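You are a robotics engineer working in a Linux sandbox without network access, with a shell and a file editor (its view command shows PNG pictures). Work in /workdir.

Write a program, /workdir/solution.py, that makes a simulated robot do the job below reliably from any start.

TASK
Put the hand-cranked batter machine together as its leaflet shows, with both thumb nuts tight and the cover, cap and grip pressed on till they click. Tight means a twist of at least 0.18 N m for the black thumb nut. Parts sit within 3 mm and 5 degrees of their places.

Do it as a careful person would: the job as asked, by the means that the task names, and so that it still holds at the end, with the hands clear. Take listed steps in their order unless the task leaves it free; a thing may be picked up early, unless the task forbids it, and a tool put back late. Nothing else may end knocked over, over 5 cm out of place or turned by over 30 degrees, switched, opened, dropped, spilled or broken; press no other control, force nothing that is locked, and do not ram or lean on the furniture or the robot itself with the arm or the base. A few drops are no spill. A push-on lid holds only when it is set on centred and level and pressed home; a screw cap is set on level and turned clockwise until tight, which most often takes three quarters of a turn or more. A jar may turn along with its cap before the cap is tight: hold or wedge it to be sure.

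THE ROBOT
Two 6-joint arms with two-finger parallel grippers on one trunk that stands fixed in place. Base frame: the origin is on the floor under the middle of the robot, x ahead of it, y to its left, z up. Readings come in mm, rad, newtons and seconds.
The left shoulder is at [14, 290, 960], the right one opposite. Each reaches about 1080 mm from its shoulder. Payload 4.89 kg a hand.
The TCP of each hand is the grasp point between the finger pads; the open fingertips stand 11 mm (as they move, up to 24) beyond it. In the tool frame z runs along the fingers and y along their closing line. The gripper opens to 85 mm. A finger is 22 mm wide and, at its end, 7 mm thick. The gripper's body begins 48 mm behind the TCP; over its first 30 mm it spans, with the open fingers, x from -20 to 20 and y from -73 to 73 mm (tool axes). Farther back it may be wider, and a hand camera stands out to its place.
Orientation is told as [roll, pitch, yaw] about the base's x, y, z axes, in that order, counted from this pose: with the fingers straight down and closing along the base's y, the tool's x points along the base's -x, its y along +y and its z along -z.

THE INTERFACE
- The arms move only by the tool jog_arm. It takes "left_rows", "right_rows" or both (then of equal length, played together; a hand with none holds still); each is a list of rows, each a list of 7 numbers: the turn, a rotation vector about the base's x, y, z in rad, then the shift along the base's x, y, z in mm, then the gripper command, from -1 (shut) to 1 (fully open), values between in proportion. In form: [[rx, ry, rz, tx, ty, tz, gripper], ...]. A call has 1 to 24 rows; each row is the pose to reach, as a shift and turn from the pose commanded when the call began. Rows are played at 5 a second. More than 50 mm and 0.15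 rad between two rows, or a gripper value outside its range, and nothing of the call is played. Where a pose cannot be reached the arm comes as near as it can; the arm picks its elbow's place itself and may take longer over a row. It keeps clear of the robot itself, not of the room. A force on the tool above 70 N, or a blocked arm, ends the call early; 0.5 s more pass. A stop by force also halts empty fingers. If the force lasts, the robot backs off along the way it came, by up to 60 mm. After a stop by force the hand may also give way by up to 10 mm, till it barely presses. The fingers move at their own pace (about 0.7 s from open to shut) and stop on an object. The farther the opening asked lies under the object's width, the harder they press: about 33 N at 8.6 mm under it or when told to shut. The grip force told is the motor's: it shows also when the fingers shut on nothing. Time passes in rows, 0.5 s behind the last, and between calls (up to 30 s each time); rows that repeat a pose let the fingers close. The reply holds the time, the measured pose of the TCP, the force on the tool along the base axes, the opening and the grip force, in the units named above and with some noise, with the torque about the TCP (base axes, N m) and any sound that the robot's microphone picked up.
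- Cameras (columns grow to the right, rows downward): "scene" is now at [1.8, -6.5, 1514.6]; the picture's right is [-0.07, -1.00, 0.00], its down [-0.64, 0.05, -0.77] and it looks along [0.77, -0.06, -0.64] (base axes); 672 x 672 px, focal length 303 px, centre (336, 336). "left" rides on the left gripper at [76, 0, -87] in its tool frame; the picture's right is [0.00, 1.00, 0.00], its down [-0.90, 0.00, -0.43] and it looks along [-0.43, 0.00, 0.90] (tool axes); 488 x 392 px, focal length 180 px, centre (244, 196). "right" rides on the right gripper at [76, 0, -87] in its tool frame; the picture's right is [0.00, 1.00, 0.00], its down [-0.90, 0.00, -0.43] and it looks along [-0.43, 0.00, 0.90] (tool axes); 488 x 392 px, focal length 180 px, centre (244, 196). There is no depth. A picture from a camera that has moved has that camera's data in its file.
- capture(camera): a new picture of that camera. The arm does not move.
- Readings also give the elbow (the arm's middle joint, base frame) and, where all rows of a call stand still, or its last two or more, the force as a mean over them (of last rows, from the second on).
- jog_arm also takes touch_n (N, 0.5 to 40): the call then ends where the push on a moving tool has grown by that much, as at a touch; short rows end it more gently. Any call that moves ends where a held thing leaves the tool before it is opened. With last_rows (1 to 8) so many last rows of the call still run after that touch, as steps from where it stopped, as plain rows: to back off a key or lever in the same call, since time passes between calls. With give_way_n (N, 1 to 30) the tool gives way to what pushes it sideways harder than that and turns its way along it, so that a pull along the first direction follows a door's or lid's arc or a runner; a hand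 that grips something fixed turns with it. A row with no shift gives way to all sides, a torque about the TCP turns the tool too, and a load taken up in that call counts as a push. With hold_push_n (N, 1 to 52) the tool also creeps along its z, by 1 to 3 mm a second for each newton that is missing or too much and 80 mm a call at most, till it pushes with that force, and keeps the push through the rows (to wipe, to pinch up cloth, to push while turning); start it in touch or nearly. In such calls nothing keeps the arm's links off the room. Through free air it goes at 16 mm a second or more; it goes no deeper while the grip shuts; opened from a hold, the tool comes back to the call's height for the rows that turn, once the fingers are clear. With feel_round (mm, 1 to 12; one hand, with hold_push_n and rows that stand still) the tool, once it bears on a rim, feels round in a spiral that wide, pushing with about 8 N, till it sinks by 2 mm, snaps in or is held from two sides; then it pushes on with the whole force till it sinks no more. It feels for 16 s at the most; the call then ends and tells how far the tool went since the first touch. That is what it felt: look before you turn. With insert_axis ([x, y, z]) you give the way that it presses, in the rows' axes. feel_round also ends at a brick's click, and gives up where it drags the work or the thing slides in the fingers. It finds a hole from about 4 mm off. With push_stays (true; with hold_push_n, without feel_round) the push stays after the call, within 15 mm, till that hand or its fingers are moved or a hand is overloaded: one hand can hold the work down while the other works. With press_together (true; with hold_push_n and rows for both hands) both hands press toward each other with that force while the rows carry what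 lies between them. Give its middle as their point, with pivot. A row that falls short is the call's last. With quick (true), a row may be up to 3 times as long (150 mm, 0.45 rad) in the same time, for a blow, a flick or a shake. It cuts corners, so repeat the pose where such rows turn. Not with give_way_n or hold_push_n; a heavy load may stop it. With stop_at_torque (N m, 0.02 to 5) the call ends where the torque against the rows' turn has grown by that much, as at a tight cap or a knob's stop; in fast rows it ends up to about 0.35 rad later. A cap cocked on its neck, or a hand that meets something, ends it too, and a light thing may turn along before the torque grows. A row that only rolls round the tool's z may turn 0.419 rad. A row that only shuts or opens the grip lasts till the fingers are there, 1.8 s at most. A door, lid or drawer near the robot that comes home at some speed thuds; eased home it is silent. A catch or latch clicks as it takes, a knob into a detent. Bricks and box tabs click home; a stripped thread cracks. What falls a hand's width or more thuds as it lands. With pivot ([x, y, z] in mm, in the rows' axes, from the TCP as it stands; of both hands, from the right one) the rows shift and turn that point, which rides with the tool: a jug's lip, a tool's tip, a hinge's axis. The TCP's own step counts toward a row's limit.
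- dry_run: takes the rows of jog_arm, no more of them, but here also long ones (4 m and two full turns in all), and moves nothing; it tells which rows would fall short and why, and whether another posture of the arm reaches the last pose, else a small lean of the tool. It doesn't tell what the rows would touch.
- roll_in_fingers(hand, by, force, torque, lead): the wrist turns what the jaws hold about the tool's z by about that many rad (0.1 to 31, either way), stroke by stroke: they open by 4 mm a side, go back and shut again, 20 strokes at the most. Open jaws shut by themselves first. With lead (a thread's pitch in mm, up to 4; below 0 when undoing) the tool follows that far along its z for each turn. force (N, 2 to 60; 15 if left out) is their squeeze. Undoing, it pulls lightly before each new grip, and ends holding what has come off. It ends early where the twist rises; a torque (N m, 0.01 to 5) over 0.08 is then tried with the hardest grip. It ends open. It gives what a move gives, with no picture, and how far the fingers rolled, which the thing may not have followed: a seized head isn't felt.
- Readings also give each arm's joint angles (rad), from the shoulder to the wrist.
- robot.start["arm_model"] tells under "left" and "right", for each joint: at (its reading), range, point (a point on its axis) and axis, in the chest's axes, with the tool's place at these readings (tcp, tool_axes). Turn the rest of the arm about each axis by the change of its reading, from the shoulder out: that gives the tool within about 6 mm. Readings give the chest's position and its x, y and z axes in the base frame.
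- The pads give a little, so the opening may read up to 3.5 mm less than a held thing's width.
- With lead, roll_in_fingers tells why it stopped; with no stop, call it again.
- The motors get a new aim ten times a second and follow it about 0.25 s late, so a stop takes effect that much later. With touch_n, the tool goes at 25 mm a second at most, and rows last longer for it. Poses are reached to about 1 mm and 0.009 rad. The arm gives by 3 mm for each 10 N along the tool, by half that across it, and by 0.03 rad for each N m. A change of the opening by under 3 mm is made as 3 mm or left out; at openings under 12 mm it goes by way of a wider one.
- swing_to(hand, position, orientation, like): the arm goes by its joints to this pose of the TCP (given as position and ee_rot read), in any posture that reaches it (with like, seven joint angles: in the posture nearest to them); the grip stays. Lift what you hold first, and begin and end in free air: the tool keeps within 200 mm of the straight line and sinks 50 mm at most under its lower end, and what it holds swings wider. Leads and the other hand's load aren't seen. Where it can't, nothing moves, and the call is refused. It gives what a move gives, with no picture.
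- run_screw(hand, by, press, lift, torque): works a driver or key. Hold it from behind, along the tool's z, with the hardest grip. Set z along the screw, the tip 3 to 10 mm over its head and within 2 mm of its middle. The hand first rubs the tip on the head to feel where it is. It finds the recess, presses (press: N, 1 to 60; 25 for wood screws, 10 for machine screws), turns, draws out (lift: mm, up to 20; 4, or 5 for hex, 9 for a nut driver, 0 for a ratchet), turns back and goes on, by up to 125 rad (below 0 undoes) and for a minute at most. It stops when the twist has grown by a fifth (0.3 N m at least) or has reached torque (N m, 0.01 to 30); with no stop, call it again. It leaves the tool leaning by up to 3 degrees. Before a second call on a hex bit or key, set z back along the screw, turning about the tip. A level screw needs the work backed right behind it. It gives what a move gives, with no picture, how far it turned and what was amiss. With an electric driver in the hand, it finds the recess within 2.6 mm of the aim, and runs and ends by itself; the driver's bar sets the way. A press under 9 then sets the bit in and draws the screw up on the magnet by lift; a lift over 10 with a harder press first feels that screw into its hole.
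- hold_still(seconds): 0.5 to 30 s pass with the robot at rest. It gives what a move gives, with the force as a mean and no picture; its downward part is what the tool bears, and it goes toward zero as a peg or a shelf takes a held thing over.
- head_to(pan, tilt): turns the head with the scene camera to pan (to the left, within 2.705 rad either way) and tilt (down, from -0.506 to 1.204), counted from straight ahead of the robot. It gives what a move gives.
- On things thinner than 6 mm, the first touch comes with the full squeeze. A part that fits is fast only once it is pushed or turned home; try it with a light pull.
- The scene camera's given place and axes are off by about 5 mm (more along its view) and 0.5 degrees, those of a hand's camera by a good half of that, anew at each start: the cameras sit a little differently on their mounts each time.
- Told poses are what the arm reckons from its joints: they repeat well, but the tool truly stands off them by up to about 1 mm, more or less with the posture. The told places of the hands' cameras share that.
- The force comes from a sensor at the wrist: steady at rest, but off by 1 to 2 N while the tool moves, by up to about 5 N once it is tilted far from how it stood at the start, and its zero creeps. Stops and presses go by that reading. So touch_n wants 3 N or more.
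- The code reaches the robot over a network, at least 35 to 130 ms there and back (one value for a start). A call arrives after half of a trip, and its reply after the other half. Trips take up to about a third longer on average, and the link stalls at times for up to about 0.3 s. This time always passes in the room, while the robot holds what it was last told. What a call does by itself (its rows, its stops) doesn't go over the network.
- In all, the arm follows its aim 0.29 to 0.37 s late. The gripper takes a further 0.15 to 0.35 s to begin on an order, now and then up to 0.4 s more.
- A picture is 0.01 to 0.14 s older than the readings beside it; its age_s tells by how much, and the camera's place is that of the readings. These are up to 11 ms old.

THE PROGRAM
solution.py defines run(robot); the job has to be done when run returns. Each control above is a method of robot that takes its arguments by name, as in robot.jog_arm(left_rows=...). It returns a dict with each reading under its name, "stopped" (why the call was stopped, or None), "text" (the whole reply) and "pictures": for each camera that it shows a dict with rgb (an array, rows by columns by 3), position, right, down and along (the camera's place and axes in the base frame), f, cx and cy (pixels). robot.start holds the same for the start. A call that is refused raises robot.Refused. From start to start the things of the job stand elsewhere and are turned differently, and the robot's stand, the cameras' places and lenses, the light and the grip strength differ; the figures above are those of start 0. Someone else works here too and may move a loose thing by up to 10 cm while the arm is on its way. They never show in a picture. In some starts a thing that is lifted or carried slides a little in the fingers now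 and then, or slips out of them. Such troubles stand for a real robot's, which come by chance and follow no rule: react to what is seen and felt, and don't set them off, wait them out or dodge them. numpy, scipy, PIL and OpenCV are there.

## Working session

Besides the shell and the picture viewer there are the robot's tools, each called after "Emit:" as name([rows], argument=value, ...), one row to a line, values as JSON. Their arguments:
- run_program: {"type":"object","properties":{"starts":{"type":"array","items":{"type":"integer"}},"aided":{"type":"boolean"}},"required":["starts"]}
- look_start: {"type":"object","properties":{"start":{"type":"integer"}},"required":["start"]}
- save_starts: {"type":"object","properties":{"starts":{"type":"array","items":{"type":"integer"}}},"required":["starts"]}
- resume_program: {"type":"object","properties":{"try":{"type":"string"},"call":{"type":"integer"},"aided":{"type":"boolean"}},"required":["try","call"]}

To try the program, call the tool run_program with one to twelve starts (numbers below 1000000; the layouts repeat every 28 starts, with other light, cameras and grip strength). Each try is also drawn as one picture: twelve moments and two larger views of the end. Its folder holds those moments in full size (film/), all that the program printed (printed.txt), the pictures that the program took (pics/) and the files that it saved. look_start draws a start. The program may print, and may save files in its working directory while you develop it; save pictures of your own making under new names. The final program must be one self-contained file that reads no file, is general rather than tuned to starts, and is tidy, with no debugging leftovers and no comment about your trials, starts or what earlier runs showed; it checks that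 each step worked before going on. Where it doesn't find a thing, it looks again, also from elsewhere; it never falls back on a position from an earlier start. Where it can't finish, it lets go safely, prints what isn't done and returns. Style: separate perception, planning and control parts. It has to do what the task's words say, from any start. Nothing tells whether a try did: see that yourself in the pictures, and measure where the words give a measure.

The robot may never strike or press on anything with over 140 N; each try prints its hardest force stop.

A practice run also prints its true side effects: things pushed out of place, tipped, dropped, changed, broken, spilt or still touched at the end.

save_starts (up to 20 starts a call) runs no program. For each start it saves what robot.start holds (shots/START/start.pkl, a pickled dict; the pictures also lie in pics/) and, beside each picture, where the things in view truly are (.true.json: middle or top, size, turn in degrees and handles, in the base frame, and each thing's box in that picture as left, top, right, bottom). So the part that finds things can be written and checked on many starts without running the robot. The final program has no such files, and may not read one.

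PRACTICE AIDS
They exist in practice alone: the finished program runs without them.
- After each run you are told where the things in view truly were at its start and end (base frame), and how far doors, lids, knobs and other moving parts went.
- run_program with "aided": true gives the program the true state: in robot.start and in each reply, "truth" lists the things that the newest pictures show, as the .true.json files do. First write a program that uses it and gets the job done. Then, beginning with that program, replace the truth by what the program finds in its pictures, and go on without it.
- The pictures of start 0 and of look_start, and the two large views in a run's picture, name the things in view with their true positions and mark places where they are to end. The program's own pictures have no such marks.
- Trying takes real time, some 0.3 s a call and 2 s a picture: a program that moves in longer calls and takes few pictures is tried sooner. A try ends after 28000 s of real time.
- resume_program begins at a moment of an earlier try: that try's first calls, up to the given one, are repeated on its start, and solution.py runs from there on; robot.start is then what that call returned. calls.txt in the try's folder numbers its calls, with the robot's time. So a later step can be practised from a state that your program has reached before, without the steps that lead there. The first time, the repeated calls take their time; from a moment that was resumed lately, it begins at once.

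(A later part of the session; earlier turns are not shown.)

```bash
cd /workdir && md5sum solution.py w/solution_043.py && wc -l src/*.py && cat src/a_geometry.py
```

```text
155847f9be11322fc4b19b1eb481b9d6  solution.py
155847f9be11322fc4b19b1eb481b9d6  w/solution_043.py
  291 src/a_geometry.py
  308 src/b_vision.py
  356 src/c_finding.py
  316 src/d_planning.py
  136 src/e_control.py
  368 src/f_job.py
 1775 total
"""Puts the hand-cranked batter machine together as its leaflet shows.

Lengths are in mm, angles in rad and forces in N. A pose is a 4 x 4 matrix in the base frame.
The parts of the file: geometry, perception, planning, control and the job itself.
"""
import functools
import itertools
from typing import NamedTuple

import cv2
import numpy as np
from scipy import ndimage
from scipy.spatial.transform import Rotation

# ======================================================================================
# Geometry: poses, and the shapes of the parts and of the hand
# ======================================================================================

DEG = np.pi / 180
UP = np.array([0.0, 0.0, 1.0])


def pose(x=0.0, y=0.0, z=0.0, yaw=0.0):
    c, s = np.cos(yaw), np.sin(yaw)
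    return np.array([[c, -s, 0, x], [s, c, 0, y], [0, 0, 1, z], [0, 0, 0, 1.0]])


def motion(shift=(0, 0, 0), turn=(0, 0, 0)):
    result = np.eye(4)
    result[:3, :3] = Rotation.from_rotvec(turn).as_matrix()
    result[:3, 3] = shift
    return result


def inverse(frame):
    return np.linalg.inv(frame)


def carry(frame, points):
    return np.asarray(points, float) @ frame[:3, :3].T + frame[:3, 3]


def raised(frame, height):
    return pose(z=height) @ frame


def at_height(frame, height):
    return raised(frame, height - frame[2, 3])


def swung(frame, centre, angle):
    """The frame turned about the vertical through the centre's origin."""
    return motion(centre[:3, 3], angle * UP) @ motion(-centre[:3, 3]) @ frame


def turn_between(start, end):
    return Rotation.from_matrix(end[:3, :3] @ start[:3, :3].T).as_rotvec()


def angle_between(start, end):
    return float(np.linalg.norm(turn_between(start, end)))


def between(start, end, share):
    frame = motion(turn=share * turn_between(start, end)) @ start
    frame[:3, 3] = start[:3, 3] + share * (end - start)[:3, 3]
    return frame


def distance(first, second):
    return float(np.linalg.norm(first[:3, 3] - second[:3, 3]))


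def yaw_of(frame):
    return float(np.arctan2(frame[1, 0], frame[0, 0]))


def tilt_of(frame):
    return float(np.arccos(np.clip(frame[2, 2], -1, 1)))


def wrap(angle, period=2 * np.pi):
    return (angle + period / 2) % period - period / 2


def unit(vectors):
    return vectors / (np.linalg.norm(vectors, axis=-1, keepdims=True) + 1e-12)


def arc(radius, x=0.0, y=0.0, first=0.0, last=352.5, count=48):
    angles = np.linspace(first, last, count) * DEG
    return np.c_[x + radius * np.cos(angles), y + radius * np.sin(angles)]


def mirrored(quarter):
    """A whole outline from its first quadrant."""
    half = np.r_[quarter, quarter[::-1] * [-1, 1]]
    return np.r_[half, -half]


def oblong(length, width, corner=0.0, x=0.0):
    return mirrored(arc(corner, length / 2 - corner, width / 2 - corner, 0, 90, 4)) + [x, 0]


def cog(teeth, flank):
    """A gear's outline, with a tooth on the x axis; the flank lists (radius, half thickness)."""
    tooth = [(r, -np.arcsin(h / r)) for r, h in flank] + [(r, np.arcsin(h / r)) for r, h in flank[::-1]]
    return np.array([[r * np.cos(a + 2 * np.pi * k / teeth), r * np.sin(a + 2 * np.pi * k / teeth)]
                     for k in range(teeth) for r, a in tooth])


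def prism(colour, low, high, *outlines, step=0.5):
    """Slices (height, colour, is a top face, outlines) of a solid with upright walls."""
    heights = np.linspace(low, high, int(np.ceil((high - low) / step)) + 1)
    return [(z, colour, z == heights[-1], outlines) for z in heights]


def turned(colour, profile, x=0.0, step=0.5, flat_top=True, section=arc):
    """Slices of a solid whose profile lists (height, radius)."""
    heights, radii = np.array(profile, float).T
    levels = np.linspace(heights[0], heights[-1], int(np.ceil((heights[-1] - heights[0]) / step)) + 1)
    return [(z, colour, flat_top and z == levels[-1], (section(np.interp(z, heights, radii)) + [x, 0],))
            for z in levels]


def laid_down(slices, frame):
    """The level slices of a slim solid that lies in this pose, with its y axis level."""
    sides = [np.array(sorted(outline[outline[:, 1] >= 0].tolist())).T for _, _, _, (outline,) in slices]
    result = []
    for level in np.arange(0.25, 31, 0.5):
        rim = []
        for (z, colour, _, _), side in zip(slices, sides):
            x = (level - frame[2, 3] - z * frame[2, 2]) / frame[2, 0]
            y = np.interp(x, *side, left=0, right=0)
            rim.append((y > 0 and colour, carry(frame, (x, y, z))[:2]))
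        for colour, stretch in itertools.groupby(rim, key=lambda point: point[0]):
            half = np.array([point for _, point in stretch])
            if colour:
                result.append((level, colour, False, (np.r_[half, half[::-1] * [1, -1]],)))
    return result


def square(half):
    return oblong(2 * half, 2 * half)


def both_sides(solid, x):
    return solid(x) + solid(-x)


TABLE = 740.0
WORK_AREA = np.array([[540.0, -580.0], [1120.0, 460.0]])
POST_X, SLOT_X, CRANK_LENGTH = 104.0, 40.5, 54.0
BASE_TOP, SHOULDER, STUD_TOP = 16.0, 124.0, 146.0
PLATE, COLLAR, HEAD_TOP, BLADE, HOLDER_TOP = 10.0, 3.0, 23.0, 92.0, 104.0
HUB_TOP, CRANK_TOP, CAP_FOOT, REST_TOP = 29.3, 9.0, 40.5, 12.0
LEAFLET_LEAN, CRANK_DROOP = 30 * DEG, 2 * DEG

KEYHOLE = mirrored(np.r_[arc(7.25, 0, 0, 0, 56.5, 8), [[4, 22]]])
BRIDGE_OUTLINE = mirrored(np.r_[arc(16, POST_X, 0, 0, 90, 7), [[64.8, 16]], arc(22, 43, 15, 30, 90, 3)])
COVER_OUTLINE = mirrored(np.r_[arc(21, SLOT_X, 0, 0, 90, 12), arc(34.3, 0, 0, 37.8, 90, 12)])
CRANK_OUTLINE = np.r_[arc(12, 0, 0, 38.7, 321.3, 36), arc(9, CRANK_LENGTH, 0, -123.6, 123.6, 28)]

# Each shape stands on z = 0, but for the beater, which hangs from the underside of its collar.
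SHAPES = {
    "stand": prism("green", 0, BASE_TOP, oblong(244, 132, 30))
    + prism("steel", BASE_TOP, 21, arc(51.3), arc(47.3))
    + both_sides(lambda x: turned("steel", [(BASE_TOP, 12), (19, 8)], x)
                 + turned("mirror", [(19.5, 8), (SHOULDER - 1, 8)], x, step=1.5, flat_top=False)
                 + turned("steel", [(SHOULDER - 0.5, 8), (SHOULDER, 8)], x)
                 + turned("steel", [(SHOULDER, 4), (STUD_TOP - 1.5, 4), (STUD_TOP, 3)], x), POST_X),
    "bowl": turned("cream", [(0, 45), (6, 45), (20, 65), (40, 75), (65, 80), (88, 81)], step=2, flat_top=False)
    + prism("red", 89.5, 91.5, arc(83, count=120, last=357), arc(79.5, count=120, last=357))[:-1],
    "bridge": prism("green", 0, PLATE, BRIDGE_OUTLINE, KEYHOLE + [SLOT_X, 0], KEYHOLE - [SLOT_X, 0],
                    arc(4.5, POST_X), arc(4.5, -POST_X))
    + turned("steel", [(PLATE, 4), (19.5, 4), (21, 3)]),
    "nut": turned("black", [(0, 13.1), (14, 13.1), (16, 10.6), (17, 5)], flat_top=False),
    "holder": prism("wood", 0, 8, oblong(144, 84), step=1)
    + both_sides(lambda x: prism("wood", 8, 94, oblong(8, 60, x=x), step=1), 61)
    + prism("wood", 94, HOLDER_TOP, oblong(128, 64, 6), KEYHOLE + [SLOT_X, 0], KEYHOLE - [SLOT_X, 0]),
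    "beater": turned("white", [(-BLADE, 11), (-79, 20), (-42, 20), (-30.5, 4)], step=1, flat_top=False,
                     section=lambda half: oblong(4.6, 2 * half))
    + turned("steel", [(-30, 3.5), (-10.5, 3.5), (-10, 7), (-0.5, 7)], step=1, flat_top=False)
    + turned("steel", [(0.1, 11), (COLLAR, 11)])
    + turned("steel", [(COLLAR, 5), (HEAD_TOP - 2, 5)], flat_top=False, section=square)
    + turned("bevel", [(HEAD_TOP - 1.9, 5), (HEAD_TOP, 3.8)], section=square),
    "small gear": prism("gold", 0, 12, cog(9, [(9.6, 1.8), (13, 1.7), (16, 0.5)]), square(5.3)),
    "large gear": prism("red", 0, 12, cog(18, [(23.2, 1.9), (26.5, 1.7), (29.5, 0.6)]))
    + turned("red", [(12, 9), (HUB_TOP, 9)])
    + turned("steel", [(HUB_TOP, 5), (37, 5), (38.5, 4)], section=square)
    + turned("steel", [(38.5, 3.5), (47.5, 3.5), (49, 2.5)]),
    "cover": prism("clear", 0, 27.5, COVER_OUTLINE, arc(10)),
    "crank": prism("steel", 0, CRANK_TOP, CRANK_OUTLINE, square(5.3))
    + turned("steel", [(CRANK_TOP, 4), (28.5, 4), (30, 3)], CRANK_LENGTH),
    "cap": turned("red", [(0, 9.1), (10, 9.1), (13, 6.8), (14, 3)], flat_top=False),
    "grip": turned("brown", [(0, 9), (4, 9), (8, 8.5), (18, 12), (25, 13), (31, 11.5), (35, 7), (36, 3)],
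                   flat_top=False),
    "rest": prism("wood", 0, REST_TOP, oblong(100, 12), oblong(12, 84, x=56), oblong(12, 84, x=-56), step=1),
    "leaflet": [(z, "table", False, (oblong(420, 8) + [0, 4 + z * np.tan(LEAFLET_LEAN)],)) for z in range(0, 266, 5)],
}


def crank_on_edge(side):
    """Slices of the crank as it lies on one of its edges, with the pin towards x."""
    outline = np.c_[[-4.5, 4.5, 4.5, 25, 25, 4.5, 4.5, -4.5], [-38, -38, 23.5, 23.5, 30.5, 30.5, 35, 35]]
    return (prism("steel", 3, 7, oblong(9, 69))[:-1] + prism("steel", 7, 12, outline * [1, side])[:-1]
            + prism("steel", 12, 18, oblong(9, 69) - [0, 3 * side])[:-1]
            + prism("steel", 18, 23.5, oblong(9, 15) - [0, 27 * side])[:-1])


# The poses in which parts come to rest: upright, fallen over with the top towards x, or on their heads.
CRANK_EDGES = {"fallen crank": 1, "other way fallen crank": -1}
RESTING = {kind: pose() for kind in SHAPES} | {
    "fallen beater": motion((60, 0, 11), (0, 84.6 * DEG, 0)), "fallen grip": motion((-18, 0, 9), (0, 80.3 * DEG, 0)),
    "fallen nut": motion((-8, 0, 13.7), (0, np.pi / 2, 0)), "upturned nut": motion((0, 0, 17), (0, np.pi, 0)),
    "fallen cap": motion((-6.5, 0, 9.6), (0, np.pi / 2, 0)), "upturned cap": motion((0, 0, 14), (0, np.pi, 0)),
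    "fallen small gear": motion((-6, 0, 15.3), (0, np.pi / 2, 0))}
RESTING |= {shape: motion((-4.5, -27 * side, 12), (0, np.pi / 2, 0)) @ pose(yaw=86.8 * DEG * side)
            for shape, side in CRANK_EDGES.items()}
SHAPES |= {shape: crank_on_edge(side) for shape, side in CRANK_EDGES.items()}
SHAPES["fallen small gear"] = laid_down(prism("gold", 0, 12, arc(15.3)), RESTING["fallen small gear"])
SHAPES |= {f"fallen {kind}": laid_down(SHAPES[kind], RESTING[f"fallen {kind}"])
           for kind in ("beater", "grip", "nut", "cap")}
SHAPES |= {f"upturned {kind}": [(SHAPES[kind][-1][0] - z, *rest) for z, *rest in SHAPES[kind][::-1]]
           for kind in ("nut", "cap")}
CORNERS = {kind: np.concatenate([np.c_[line, np.full(len(line), z)] for z, _, _, lines in slices for line in lines])
           for kind, slices in SHAPES.items()}
ROUND = ("bowl", "nut", "cap", "grip", "upturned nut", "upturned cap")


def like_poses(kind, frame):
    """The poses that are as good as this one: for a round part, any turn about its axis."""
    return [frame @ pose(yaw=turn * DEG) for turn in range(0, 360, 15 if kind in ROUND else 360)]


class Part:
    """A thing with its pose, and the thing that it rides on, if that is not the table."""

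    def __init__(self, kind, frame, base=None):
        self.kind, self.pose, self.base = kind, frame, base
        self.handled = False

    def at(self, frame):
        return Part(self.kind, frame)

    def shape(self):
        """The name of its shape as it stands or lies."""
        shapes = [shape for shape in RESTING if shape.endswith(self.kind)]
        return max(shapes, key=lambda shape: RESTING[shape][2, :3] @ self.pose[2, :3])

    def corners(self):
        return carry(self.pose, CORNERS[self.kind])


FINGERS_DOWN = np.diag([-1.0, 1.0, -1.0, 1.0])


def tool_pose(x, y, z, yaw=0.0, lean=0.0):
    """Fingers down; a lean about the closing line swings them away from the camera's side."""
    return pose(x, y, z, yaw) @ motion(turn=(0, -lean, 0)) @ FINGERS_DOWN


def finger_shift(width):
    """How far a finger stands (along the tool's y and z) from where it is when wide open."""
    across = width / 2 - 42.5
    return np.array([across, np.sqrt(57.1 ** 2 - (37.6 + across) ** 2) - 43.0])


def fingertip(width):
    return 11.3 + finger_shift(width)[1]


def hand_links(width):
    """The gripper as convex plates: (half extent along the tool's x, corners in its y and z)."""
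    shift = finger_shift(width)
    swing = np.arctan2(43.0 + shift[1], 37.6 + shift[0]) - np.arctan2(43.0, 37.6)
    knee = [30.6, -83.2] + pose(yaw=swing)[:2, :2] @ [31.5, -3.8]

    def link(radius, *joints):
        return np.concatenate([arc(radius, *joint, 0, 315, 8) for joint in joints])

    inner, outer = shift + [50.3, -33.7], shift + [68.2, -39.7]
    finger = [(11.0, shift + [[42.5, -26.5], [50, -26.5], [50, 11.3], [42.5, 11.3]]),
              (7.5, shift + [[50, -34], [56, -34], [56, -2], [50, 2]]),
              (7.5, link(6.5, inner, outer)),
              (19.5, link(6.5, inner, (12.7, -76.7))),
              (13.5, link(6.5, outer, knee))]
    palm = (20.0, np.array([[-16, -48], [16, -48], [38, -62], [38, -80], [-38, -80], [-38, -62.0]]))
    return [palm] + [(half, corners * [side, 1]) for half, corners in finger for side in (1, -1)]
```

```bash
cd /workdir && cat src/b_vision.py
```

```text
# ======================================================================================
# Perception: pictures, the hand cameras' mounts, and shapes fitted to the edges seen
# ======================================================================================

# How each surface differs from the table in brightness (where that is sure), redness and yellowness.
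TINTS = {"table": (0, 0, 0), "steel": (0, 0, 0), "bevel": (0, 0, 0), "mirror": (0, 0, 0), "black": (-1, 0, 0),
         "white": (0.8, 0, 0), "green": (0, -0.29, 0), "red": (0, 0.6, 0.3), "gold": (0, 0.15, 0.42),
         "wood": (0, 0.3, 0.38), "brown": (0, 0.29, 0.29), "cream": (0, 0.05, 0.17), "clear": (0, -0.06, -0.09)}

# Each colour's brightness, with redness and yellowness as shares of it; and how far these may stray.
HUES = {"green": ((0.58, -0.45, -0.1), (0.5, 0.25, 0.3)), "red": ((0.45, 1.1, 0.6), (0.5, 0.55, 0.4)),
        "gold": ((0.6, 0.26, 0.7), (0.6, 0.2, 0.27)), "wood": ((0.6, 0.3, 0.44), (0.5, 0.15, 0.2)),
        "brown": ((0.45, 0.47, 0.46), (0.45, 0.2, 0.2)), "black": ((0.2, 0, 0), (0.28, 0.25, 0.25)),
        "clear": ((0.88, -0.07, -0.1), (0.6, 0.08, 0.08)), "cream": ((0.7, 0.07, 0.2), (0.6, 0.14, 0.14)),
        "steel": ((0.85, 0, -0.02), (0.9, 0.12, 0.12)), "white": ((1.4, 0, 0), (0.45, 0.12, 0.12))}

NOMINAL_MOUNT = motion((76.2, 0, -86.2), (0, -25.49 * DEG, 0)) @ pose(yaw=90 * DEG)

# Straight edges in the outline of one half of the open gripper: both ends, in the tool frame.
GRIPPER_EDGES = np.array([
    [11.94, -72.01, -54.07, 11.94, -73.69, -40.79], [7.28, -65.75, -32.58, 7.28, -60.81, -30.78],
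    [7.14, -55.73, -21.45, 7.14, -55.65, -3.65], [10.73, -49.18, 1.59, 10.73, -49.15, 7.57],
    [11.02, -48.00, 8.02, 11.02, -42.56, 7.72], [7.36, -42.50, 11.30, -4.66, -42.50, 11.31],
    [-10.64, -42.50, 7.39, -10.67, -42.50, -23.98], [16.75, -30.78, -46.82, 16.75, -21.06, -58.17],
    [10.74, -14.79, -48.14, 10.73, -8.21, -48.14], [11.57, -7.14, -48.77, 8.46, -0.84, -48.77],
    [22.69, -36.43, -57.86, 22.69, -27.84, -67.28], [-12.14, -58.65, -56.70, -12.14, -60.56, -40.72],
]).reshape(-1, 2, 3)


def sample(image, pixels):
    """The image's values at an array of (column, row) places, of shape (a, b, 2)."""
    return cv2.remap(image, pixels.astype(np.float32), None, cv2.INTER_LINEAR, borderMode=cv2.BORDER_REPLICATE)


class View:
    """A picture with its camera's pose, as channels of brightness, redness and yellowness."""

    def __init__(self, picture, mount=None, width=None):
        self.f = picture["f"]
        self.centre = np.array([picture["cx"], picture["cy"]]) - 0.5
        self.camera = np.eye(4)
        self.camera[:3] = np.c_[picture["right"], picture["down"], picture["along"], picture["position"]]
        rgb = np.asarray(picture["rgb"], np.float32)
        self.free = np.ones(rgb.shape[:2], np.uint8)
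        if mount is not None:
            self.tool = self.camera @ inverse(NOMINAL_MOUNT)
            self.camera = self.tool @ mount
            self.mask_gripper(width)
        self.free = cv2.erode(self.free, np.ones((5, 5), np.uint8), borderValue=0)
        self.rgb = rgb / self.white(rgb)
        mix = np.float32([[1 / 3, 1, 0.5], [1 / 3, -1, 0.5], [1 / 3, 0, -1]])
        self.channels = self.rgb @ mix
        self.slopes = [ndimage.gaussian_filter(self.channels, (0.8, 0.8, 0), order=order)
                       for order in ((0, 1, 0), (1, 0, 0))]

    def mask_gripper(self, width):
        for half, corners in hand_links(width):
            points = [(x, *corner) for corner in corners for x in (half, -half)]
            pixels = np.round(self.project(carry(self.tool, points))).astype(np.int32)
            cv2.fillConvexPoly(self.free, cv2.convexHull(pixels), 0)

    def mask_part(self, part):
        for z, _, _, outlines in SHAPES[part.kind]:
            for line in outlines:
                pixels = self.project(carry(part.pose, np.c_[line, np.full(len(line), z)]))
                cv2.drawContours(self.free, [np.round(pixels).astype(np.int32)], 0, 0, cv2.FILLED)

    def white(self, rgb):
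        """The colour of the grey table top: the usual one among the brighter pixels that fall on it."""
        rows, cols = np.multiply(np.nonzero(self.free[::4, ::4]), 4)
        places = self.on_plane(np.c_[cols, rows], TABLE)[:, :2]
        on_table = np.all((places > WORK_AREA[0] + 50) & (places < WORK_AREA[1] - 50), axis=1)
        pixels = cv2.blur(rgb, (5, 5))[rows, cols][on_table | (on_table.sum() < 200)] + 1
        return np.median(pixels[pixels.min(1) >= np.percentile(pixels.min(1), 50)], axis=0)

    def likeness(self, colour, pixels):
        """How much the picture has this colour at these places, from 0 to 1."""
        hue = sample(self.channels, pixels)
        hue[..., 1:] /= np.maximum(hue[..., :1], 0.15)
        usual, stray = HUES[colour]
        return np.clip(1.5 - (((hue - usual) / stray) ** 2).sum(-1), 0, 1)

    def project(self, points):
        local = (points - self.camera[:3, 3]) @ self.camera[:3, :3]
        return local[..., :2] / np.maximum(local[..., 2:], 5.0) * self.f + self.centre

    def rays(self, pixels):
        flat = (np.asarray(pixels, float) - self.centre) / self.f
        return np.concatenate([flat, np.ones_like(flat[..., :1])], -1) @ self.camera[:3, :3].T

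    def on_plane(self, pixels, height, frame=np.eye(4)):
        """Where these pixels' rays reach a height of the frame, in that frame."""
        eye = carry(inverse(frame), self.camera[:3, 3])
        rays = self.rays(pixels) @ frame[:3, :3]
        return eye + rays * ((height - eye[2]) / np.minimum(rays[..., 2], -1e-3))[..., None]

    def shows(self, pixels):
        limit = np.array(self.free.shape[::-1]) - 1
        index = np.clip(np.round(pixels), 0, limit).astype(int)
        return self.free[index[..., 1], index[..., 0]] > 0


def peaks(profiles, offsets, pull=0.0):
    """The place and height of the best peak in each row; pull favours those near the middle."""
    inner = profiles[:, 1:-1]
    is_peak = (inner >= profiles[:, :-2]) & (inner > profiles[:, 2:]) & (inner > 0)
    best = np.argmax(is_peak * inner / (1 + pull * offsets[1:-1] ** 2), axis=1)
    rows = np.arange(len(best))
    before, top, after = (profiles[rows, best + k] for k in range(3))
    fraction = np.clip(0.5 * (before - after) / np.minimum(before - 2 * top + after, -1e-9), -1, 1)
    return offsets[best + 1] + fraction * (offsets[1] - offsets[0]), top * is_peak[rows, best]


def robust_solve(misses, weights, spread, softness, start):
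    """The parameters, each held near zero by its spread, that make the misses (pixels) least."""
    scaled = start / spread
    for _ in range(6):
        now = misses(scaled * spread)
        slopes = np.array([misses((scaled + 1e-3 * e) * spread) - now for e in np.eye(len(spread))]) / 1e-3
        trust = weights / (1 + (now / softness) ** 2)
        scaled = scaled - np.linalg.solve((slopes * trust) @ slopes.T + np.eye(len(spread)),
                                          slopes @ (trust * now) + scaled)
    return scaled * spread


def find_mount(picture):
    """The camera's true pose in the tool frame, from the open gripper's outline; and its support."""
    view = View(picture)
    view.camera = NOMINAL_MOUNT
    bright = np.asarray(picture["rgb"], np.float32).max(2)
    edges = np.r_[GRIPPER_EDGES, GRIPPER_EDGES[:, ::-1] * [1, -1, 1]]
    along = np.repeat(edges[:, 1] - edges[:, 0], 10, axis=0)
    points = np.repeat(edges[:, 0], 10, axis=0) + along * np.tile(np.linspace(0.05, 0.95, 10), len(edges))[:, None]
    tangents = unit(view.project(points + 0.01 * along) - view.project(points))
    normals = tangents[:, ::-1] * [1, -1]

    shifts = np.array(list(itertools.product(np.arange(-12, 12.1, 1.5), repeat=3)))
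    pixels = view.project(points - shifts[:, None])
    contrast = sample(bright, pixels + 3 * normals) - sample(bright, pixels - 3 * normals)
    error = np.r_[shifts[np.argmax(np.clip(contrast, 0, 60).sum(1))], np.zeros(4)]

    def outline(values):
        view.camera = motion(NOMINAL_MOUNT[:3, 3] + values[:3], values[3:6])
        view.camera[:3, :3] = view.camera[:3, :3] @ NOMINAL_MOUNT[:3, :3]
        return view.project(points) + values[6] * normals

    def misses(values):
        return ((outline(values) - seen) * normals).sum(1)

    for reach in (5, 3, 3):
        offsets = np.arange(-reach, reach + 0.1, 0.25)
        lines = outline(error)[:, None] + normals[:, None] * offsets[:, None]
        profiles = sum(sample(bright, lines + k * tangents[:, None]) for k in (-0.7, 0, 0.7)) / 3
        found, strength = peaks(ndimage.gaussian_filter1d(profiles, 2.8, axis=1, order=1), offsets)
        seen = outline(error) + normals * found[:, None]
        error = robust_solve(misses, 10 * np.clip(strength / 5, 0, 1), np.array([5, 5, 5, 0.005, 0.005, 0.005, 0.3]),
                             reach / 12, error)
    support = np.mean((np.abs(misses(error)) < 0.4) & (strength > 1))
    return view.camera, support


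class Edges:
    """The edges that a part would show in a view, with the other parts before and behind it."""

    FINE = 3

    def __init__(self, view, part, others=(), most=700):
        self.view = view
        self.points, self.normals = np.zeros((0, 3)), np.zeros((0, 2))
        self.contrast, self.colours = np.zeros((0, 3)), np.zeros(0, str)
        own = view.project(part.corners())
        corner = np.maximum(np.floor(own.min(0)) - 4, 0)
        far_corner = np.minimum(np.ceil(own.max(0)) + 4, view.free.shape[::-1])
        size = (far_corner - corner).astype(int) * self.FINE
        if size.min() > 8 * self.FINE:
            spans = [(other, view.project(other.corners()[::5])) for other in others]
            slices = self.stack(part, [other for other, span in spans
                                       if np.all(span.max(0) > corner) and np.all(span.min(0) < far_corner)])
            order = np.zeros(size[::-1], np.uint16)
            for number, piece in enumerate(slices, 1):
                cv2.fillPoly(order, [np.round((line - corner) * self.FINE * 16).astype(np.int32) for line in piece[5]],
                             number, shift=4)
            self.trace(order, corner, slices, part, most)

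    def stack(self, part, others):
        """All slices from the bottom up, in which order they hide each other from above."""
        slices = []
        for owner, each in enumerate([part, *others]):
            for z, colour, is_top, outlines in SHAPES[each.kind]:
                if colour != "clear" or owner == 0:
                    origin = each.pose[:3, 3] + z * each.pose[:3, 2]
                    lines = [self.view.project(origin + line @ each.pose[:3, :2].T) for line in outlines]
                    slices.append((origin[2], owner, z, colour, is_top, lines))
        return sorted(slices, key=lambda piece: piece[0])

    def trace(self, order, corner, slices, part, most):
        names = list(TINTS)
        owner = np.array([-1] + [s[1] for s in slices])
        height = np.array([0.0] + [s[2] for s in slices])
        colour = np.array([0] + [names.index(s[3]) for s in slices])
        face = (2 * colour + [False, *(s[4] for s in slices)] + 32 * (owner == 0)).astype(np.uint8)
        faces, rim = face[order], 3 * self.FINE
        inside = np.zeros(order.shape, bool)
        inside[rim:-rim, rim:-rim] = True
        over = np.zeros(order.shape, bool)
        for axis, way in itertools.product((0, 1), (1, -1)):
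            over |= (np.roll(faces, way, axis) != faces) & (np.roll(order, way, axis) < order)
        rows, cols = np.nonzero(over & inside & (faces >= 32))
        visible = np.nonzero(self.view.shows(np.c_[cols, rows] / self.FINE + corner))[0]
        chosen = np.random.default_rng(0).permutation(visible)[:min(most, len(visible) // 2)]
        rows, cols = rows[chosen], cols[chosen]

        disc = np.array([p for p in itertools.product(range(-3, 4), repeat=2) if np.hypot(*p) < 3.3])
        alike = faces[rows[:, None] + disc[:, 1], cols[:, None] + disc[:, 0]] == faces[rows, cols][:, None]
        normals = unit(-(alike @ disc.astype(float)))

        def beside(pixels):
            step = np.round(normals * pixels * self.FINE).astype(int)
            return order[rows + step[:, 1], cols + step[:, 0]]

        front, back, farther, within = order[rows, cols], beside(0.7), beside(2), beside(-2)
        tints = np.array(list(TINTS.values()))
        contrast = tints[colour[back]] - tints[colour[front]]
        tinted = np.linalg.norm(contrast, axis=1) > 0.15
        alone = (face[farther] == face[back]) & (face[within] == face[front])
        outer = (owner[back] != 0) & (owner[farther] != 0)
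        mirror = names.index("mirror")
        keep = ((alone | outer | tinted & (colour[farther] == colour[back])) & (face[back] != face[front])
                & (colour[front] != mirror) & (colour[back] != mirror))
        pixels = np.c_[cols, rows][keep] / self.FINE + corner
        self.points = self.view.on_plane(pixels, height[front[keep]], part.pose)
        self.normals = normals[keep]
        self.contrast = (unit(contrast) * tinted[:, None])[keep]
        self.colours = np.array(names)[colour[front[keep]]]

    def strength(self, pixels):
        """How much the picture has the expected edge at these places: a row for each edge point."""
        slope = sum(sample(self.view.slopes[k], pixels) * self.normals[:, k, None, None] for k in (0, 1))
        expected = (slope * self.contrast[:, None]).sum(2)
        any_kind = np.linalg.norm(slope * [0.7, 1, 1], axis=2)
        return np.where(self.contrast.any(1)[:, None], expected, any_kind) * self.view.shows(pixels)

    def pixels(self, frame):
        return self.view.project(carry(frame, self.points))

    def match(self, frame, reach):
        """Finds the picture's edge next to each edge point."""
        offsets = np.arange(-reach - 0.5, reach + 0.6, 0.5)
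        start = self.pixels(frame)
        found, strength = peaks(self.strength(start[:, None] + self.normals[:, None] * offsets[:, None]),
                                offsets, pull=2 / reach ** 2)
        self.seen = start + self.normals * found[:, None]
        self.weights = np.clip((strength - 0.008) / 0.04, 0, 1)

    def misses(self, frame):
        return ((self.pixels(frame) - self.seen) * self.normals).sum(1)

    def colouring(self, frame):
        """How well the picture has the part's colours inside its edges; bare metal and glass take any."""
        inside = self.pixels(frame)[:, None] - self.normals[:, None] * np.array([1.0, 2.0, 3.5])[:, None]
        shares = [self.view.likeness(colour, inside[self.colours == colour]).max(1)
                  for colour in set(self.colours) - {"steel", "bevel", "white", "clear"}]
        return float(np.concatenate(shares).mean()) if shares else 1.0


def search(view, part, others, reach, yaws=(0.0,), axes=(0, 1)):
    """The best pose within reach along two of the part's axes, and among these turns; and its score."""
    step = distance(view.camera, part.pose) / view.f
    steps = np.arange(-np.ceil(reach / step), np.ceil(reach / step) + 1) * step
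    shifts = np.array(list(itertools.product(steps, repeat=2))) @ part.pose[:3, list(axes)].T
    best = (part.pose, 0.0)
    for yaw in yaws:
        frame = part.pose @ pose(yaw=yaw)
        edges = Edges(view, part.at(frame), others, most=300)
        if len(edges.points) >= 15:
            strength = edges.strength(view.project(carry(frame, edges.points)[:, None] + shifts))
            scores = np.tanh(strength / 0.06).mean(0)
            if scores.max() > best[1]:
                best = (motion(shifts[np.argmax(scores)]) @ frame, float(scores.max()))
    return best


def refine(views, part, others, spread, pivot=np.eye(4), reaches=(3, 2, 1.5)):
    """Fits the pose to the edges; the spread tells how free it is along and about the pivot's axes.

    Gives the pose and the share of the edges that the pictures bear out.
    """
    spread = np.r_[np.maximum(spread, 1e-6), 0.15]
    error = np.zeros(7)

    def frame(values):
        return part.pose @ pivot @ motion(values[:3], values[3:6]) @ inverse(pivot)

    def misses(values):
        return np.concatenate([edges.misses(frame(values)) for edges in sets]) + values[6]

    for reach in reaches:
        sets = [Edges(view, part.at(frame(error)), others) for view in views]
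        sets = [edges for edges in sets if len(edges.points) >= 15]
        if not sets:
            return part.pose, 0.0
        for edges in sets:
            edges.match(frame(error), reach)
        weights = np.concatenate([edges.weights for edges in sets])
        error = robust_solve(misses, weights, spread, reach / 3, error)
    return frame(error), float(np.mean((np.abs(misses(error)) < 0.8) & (weights > 0.15)))
```

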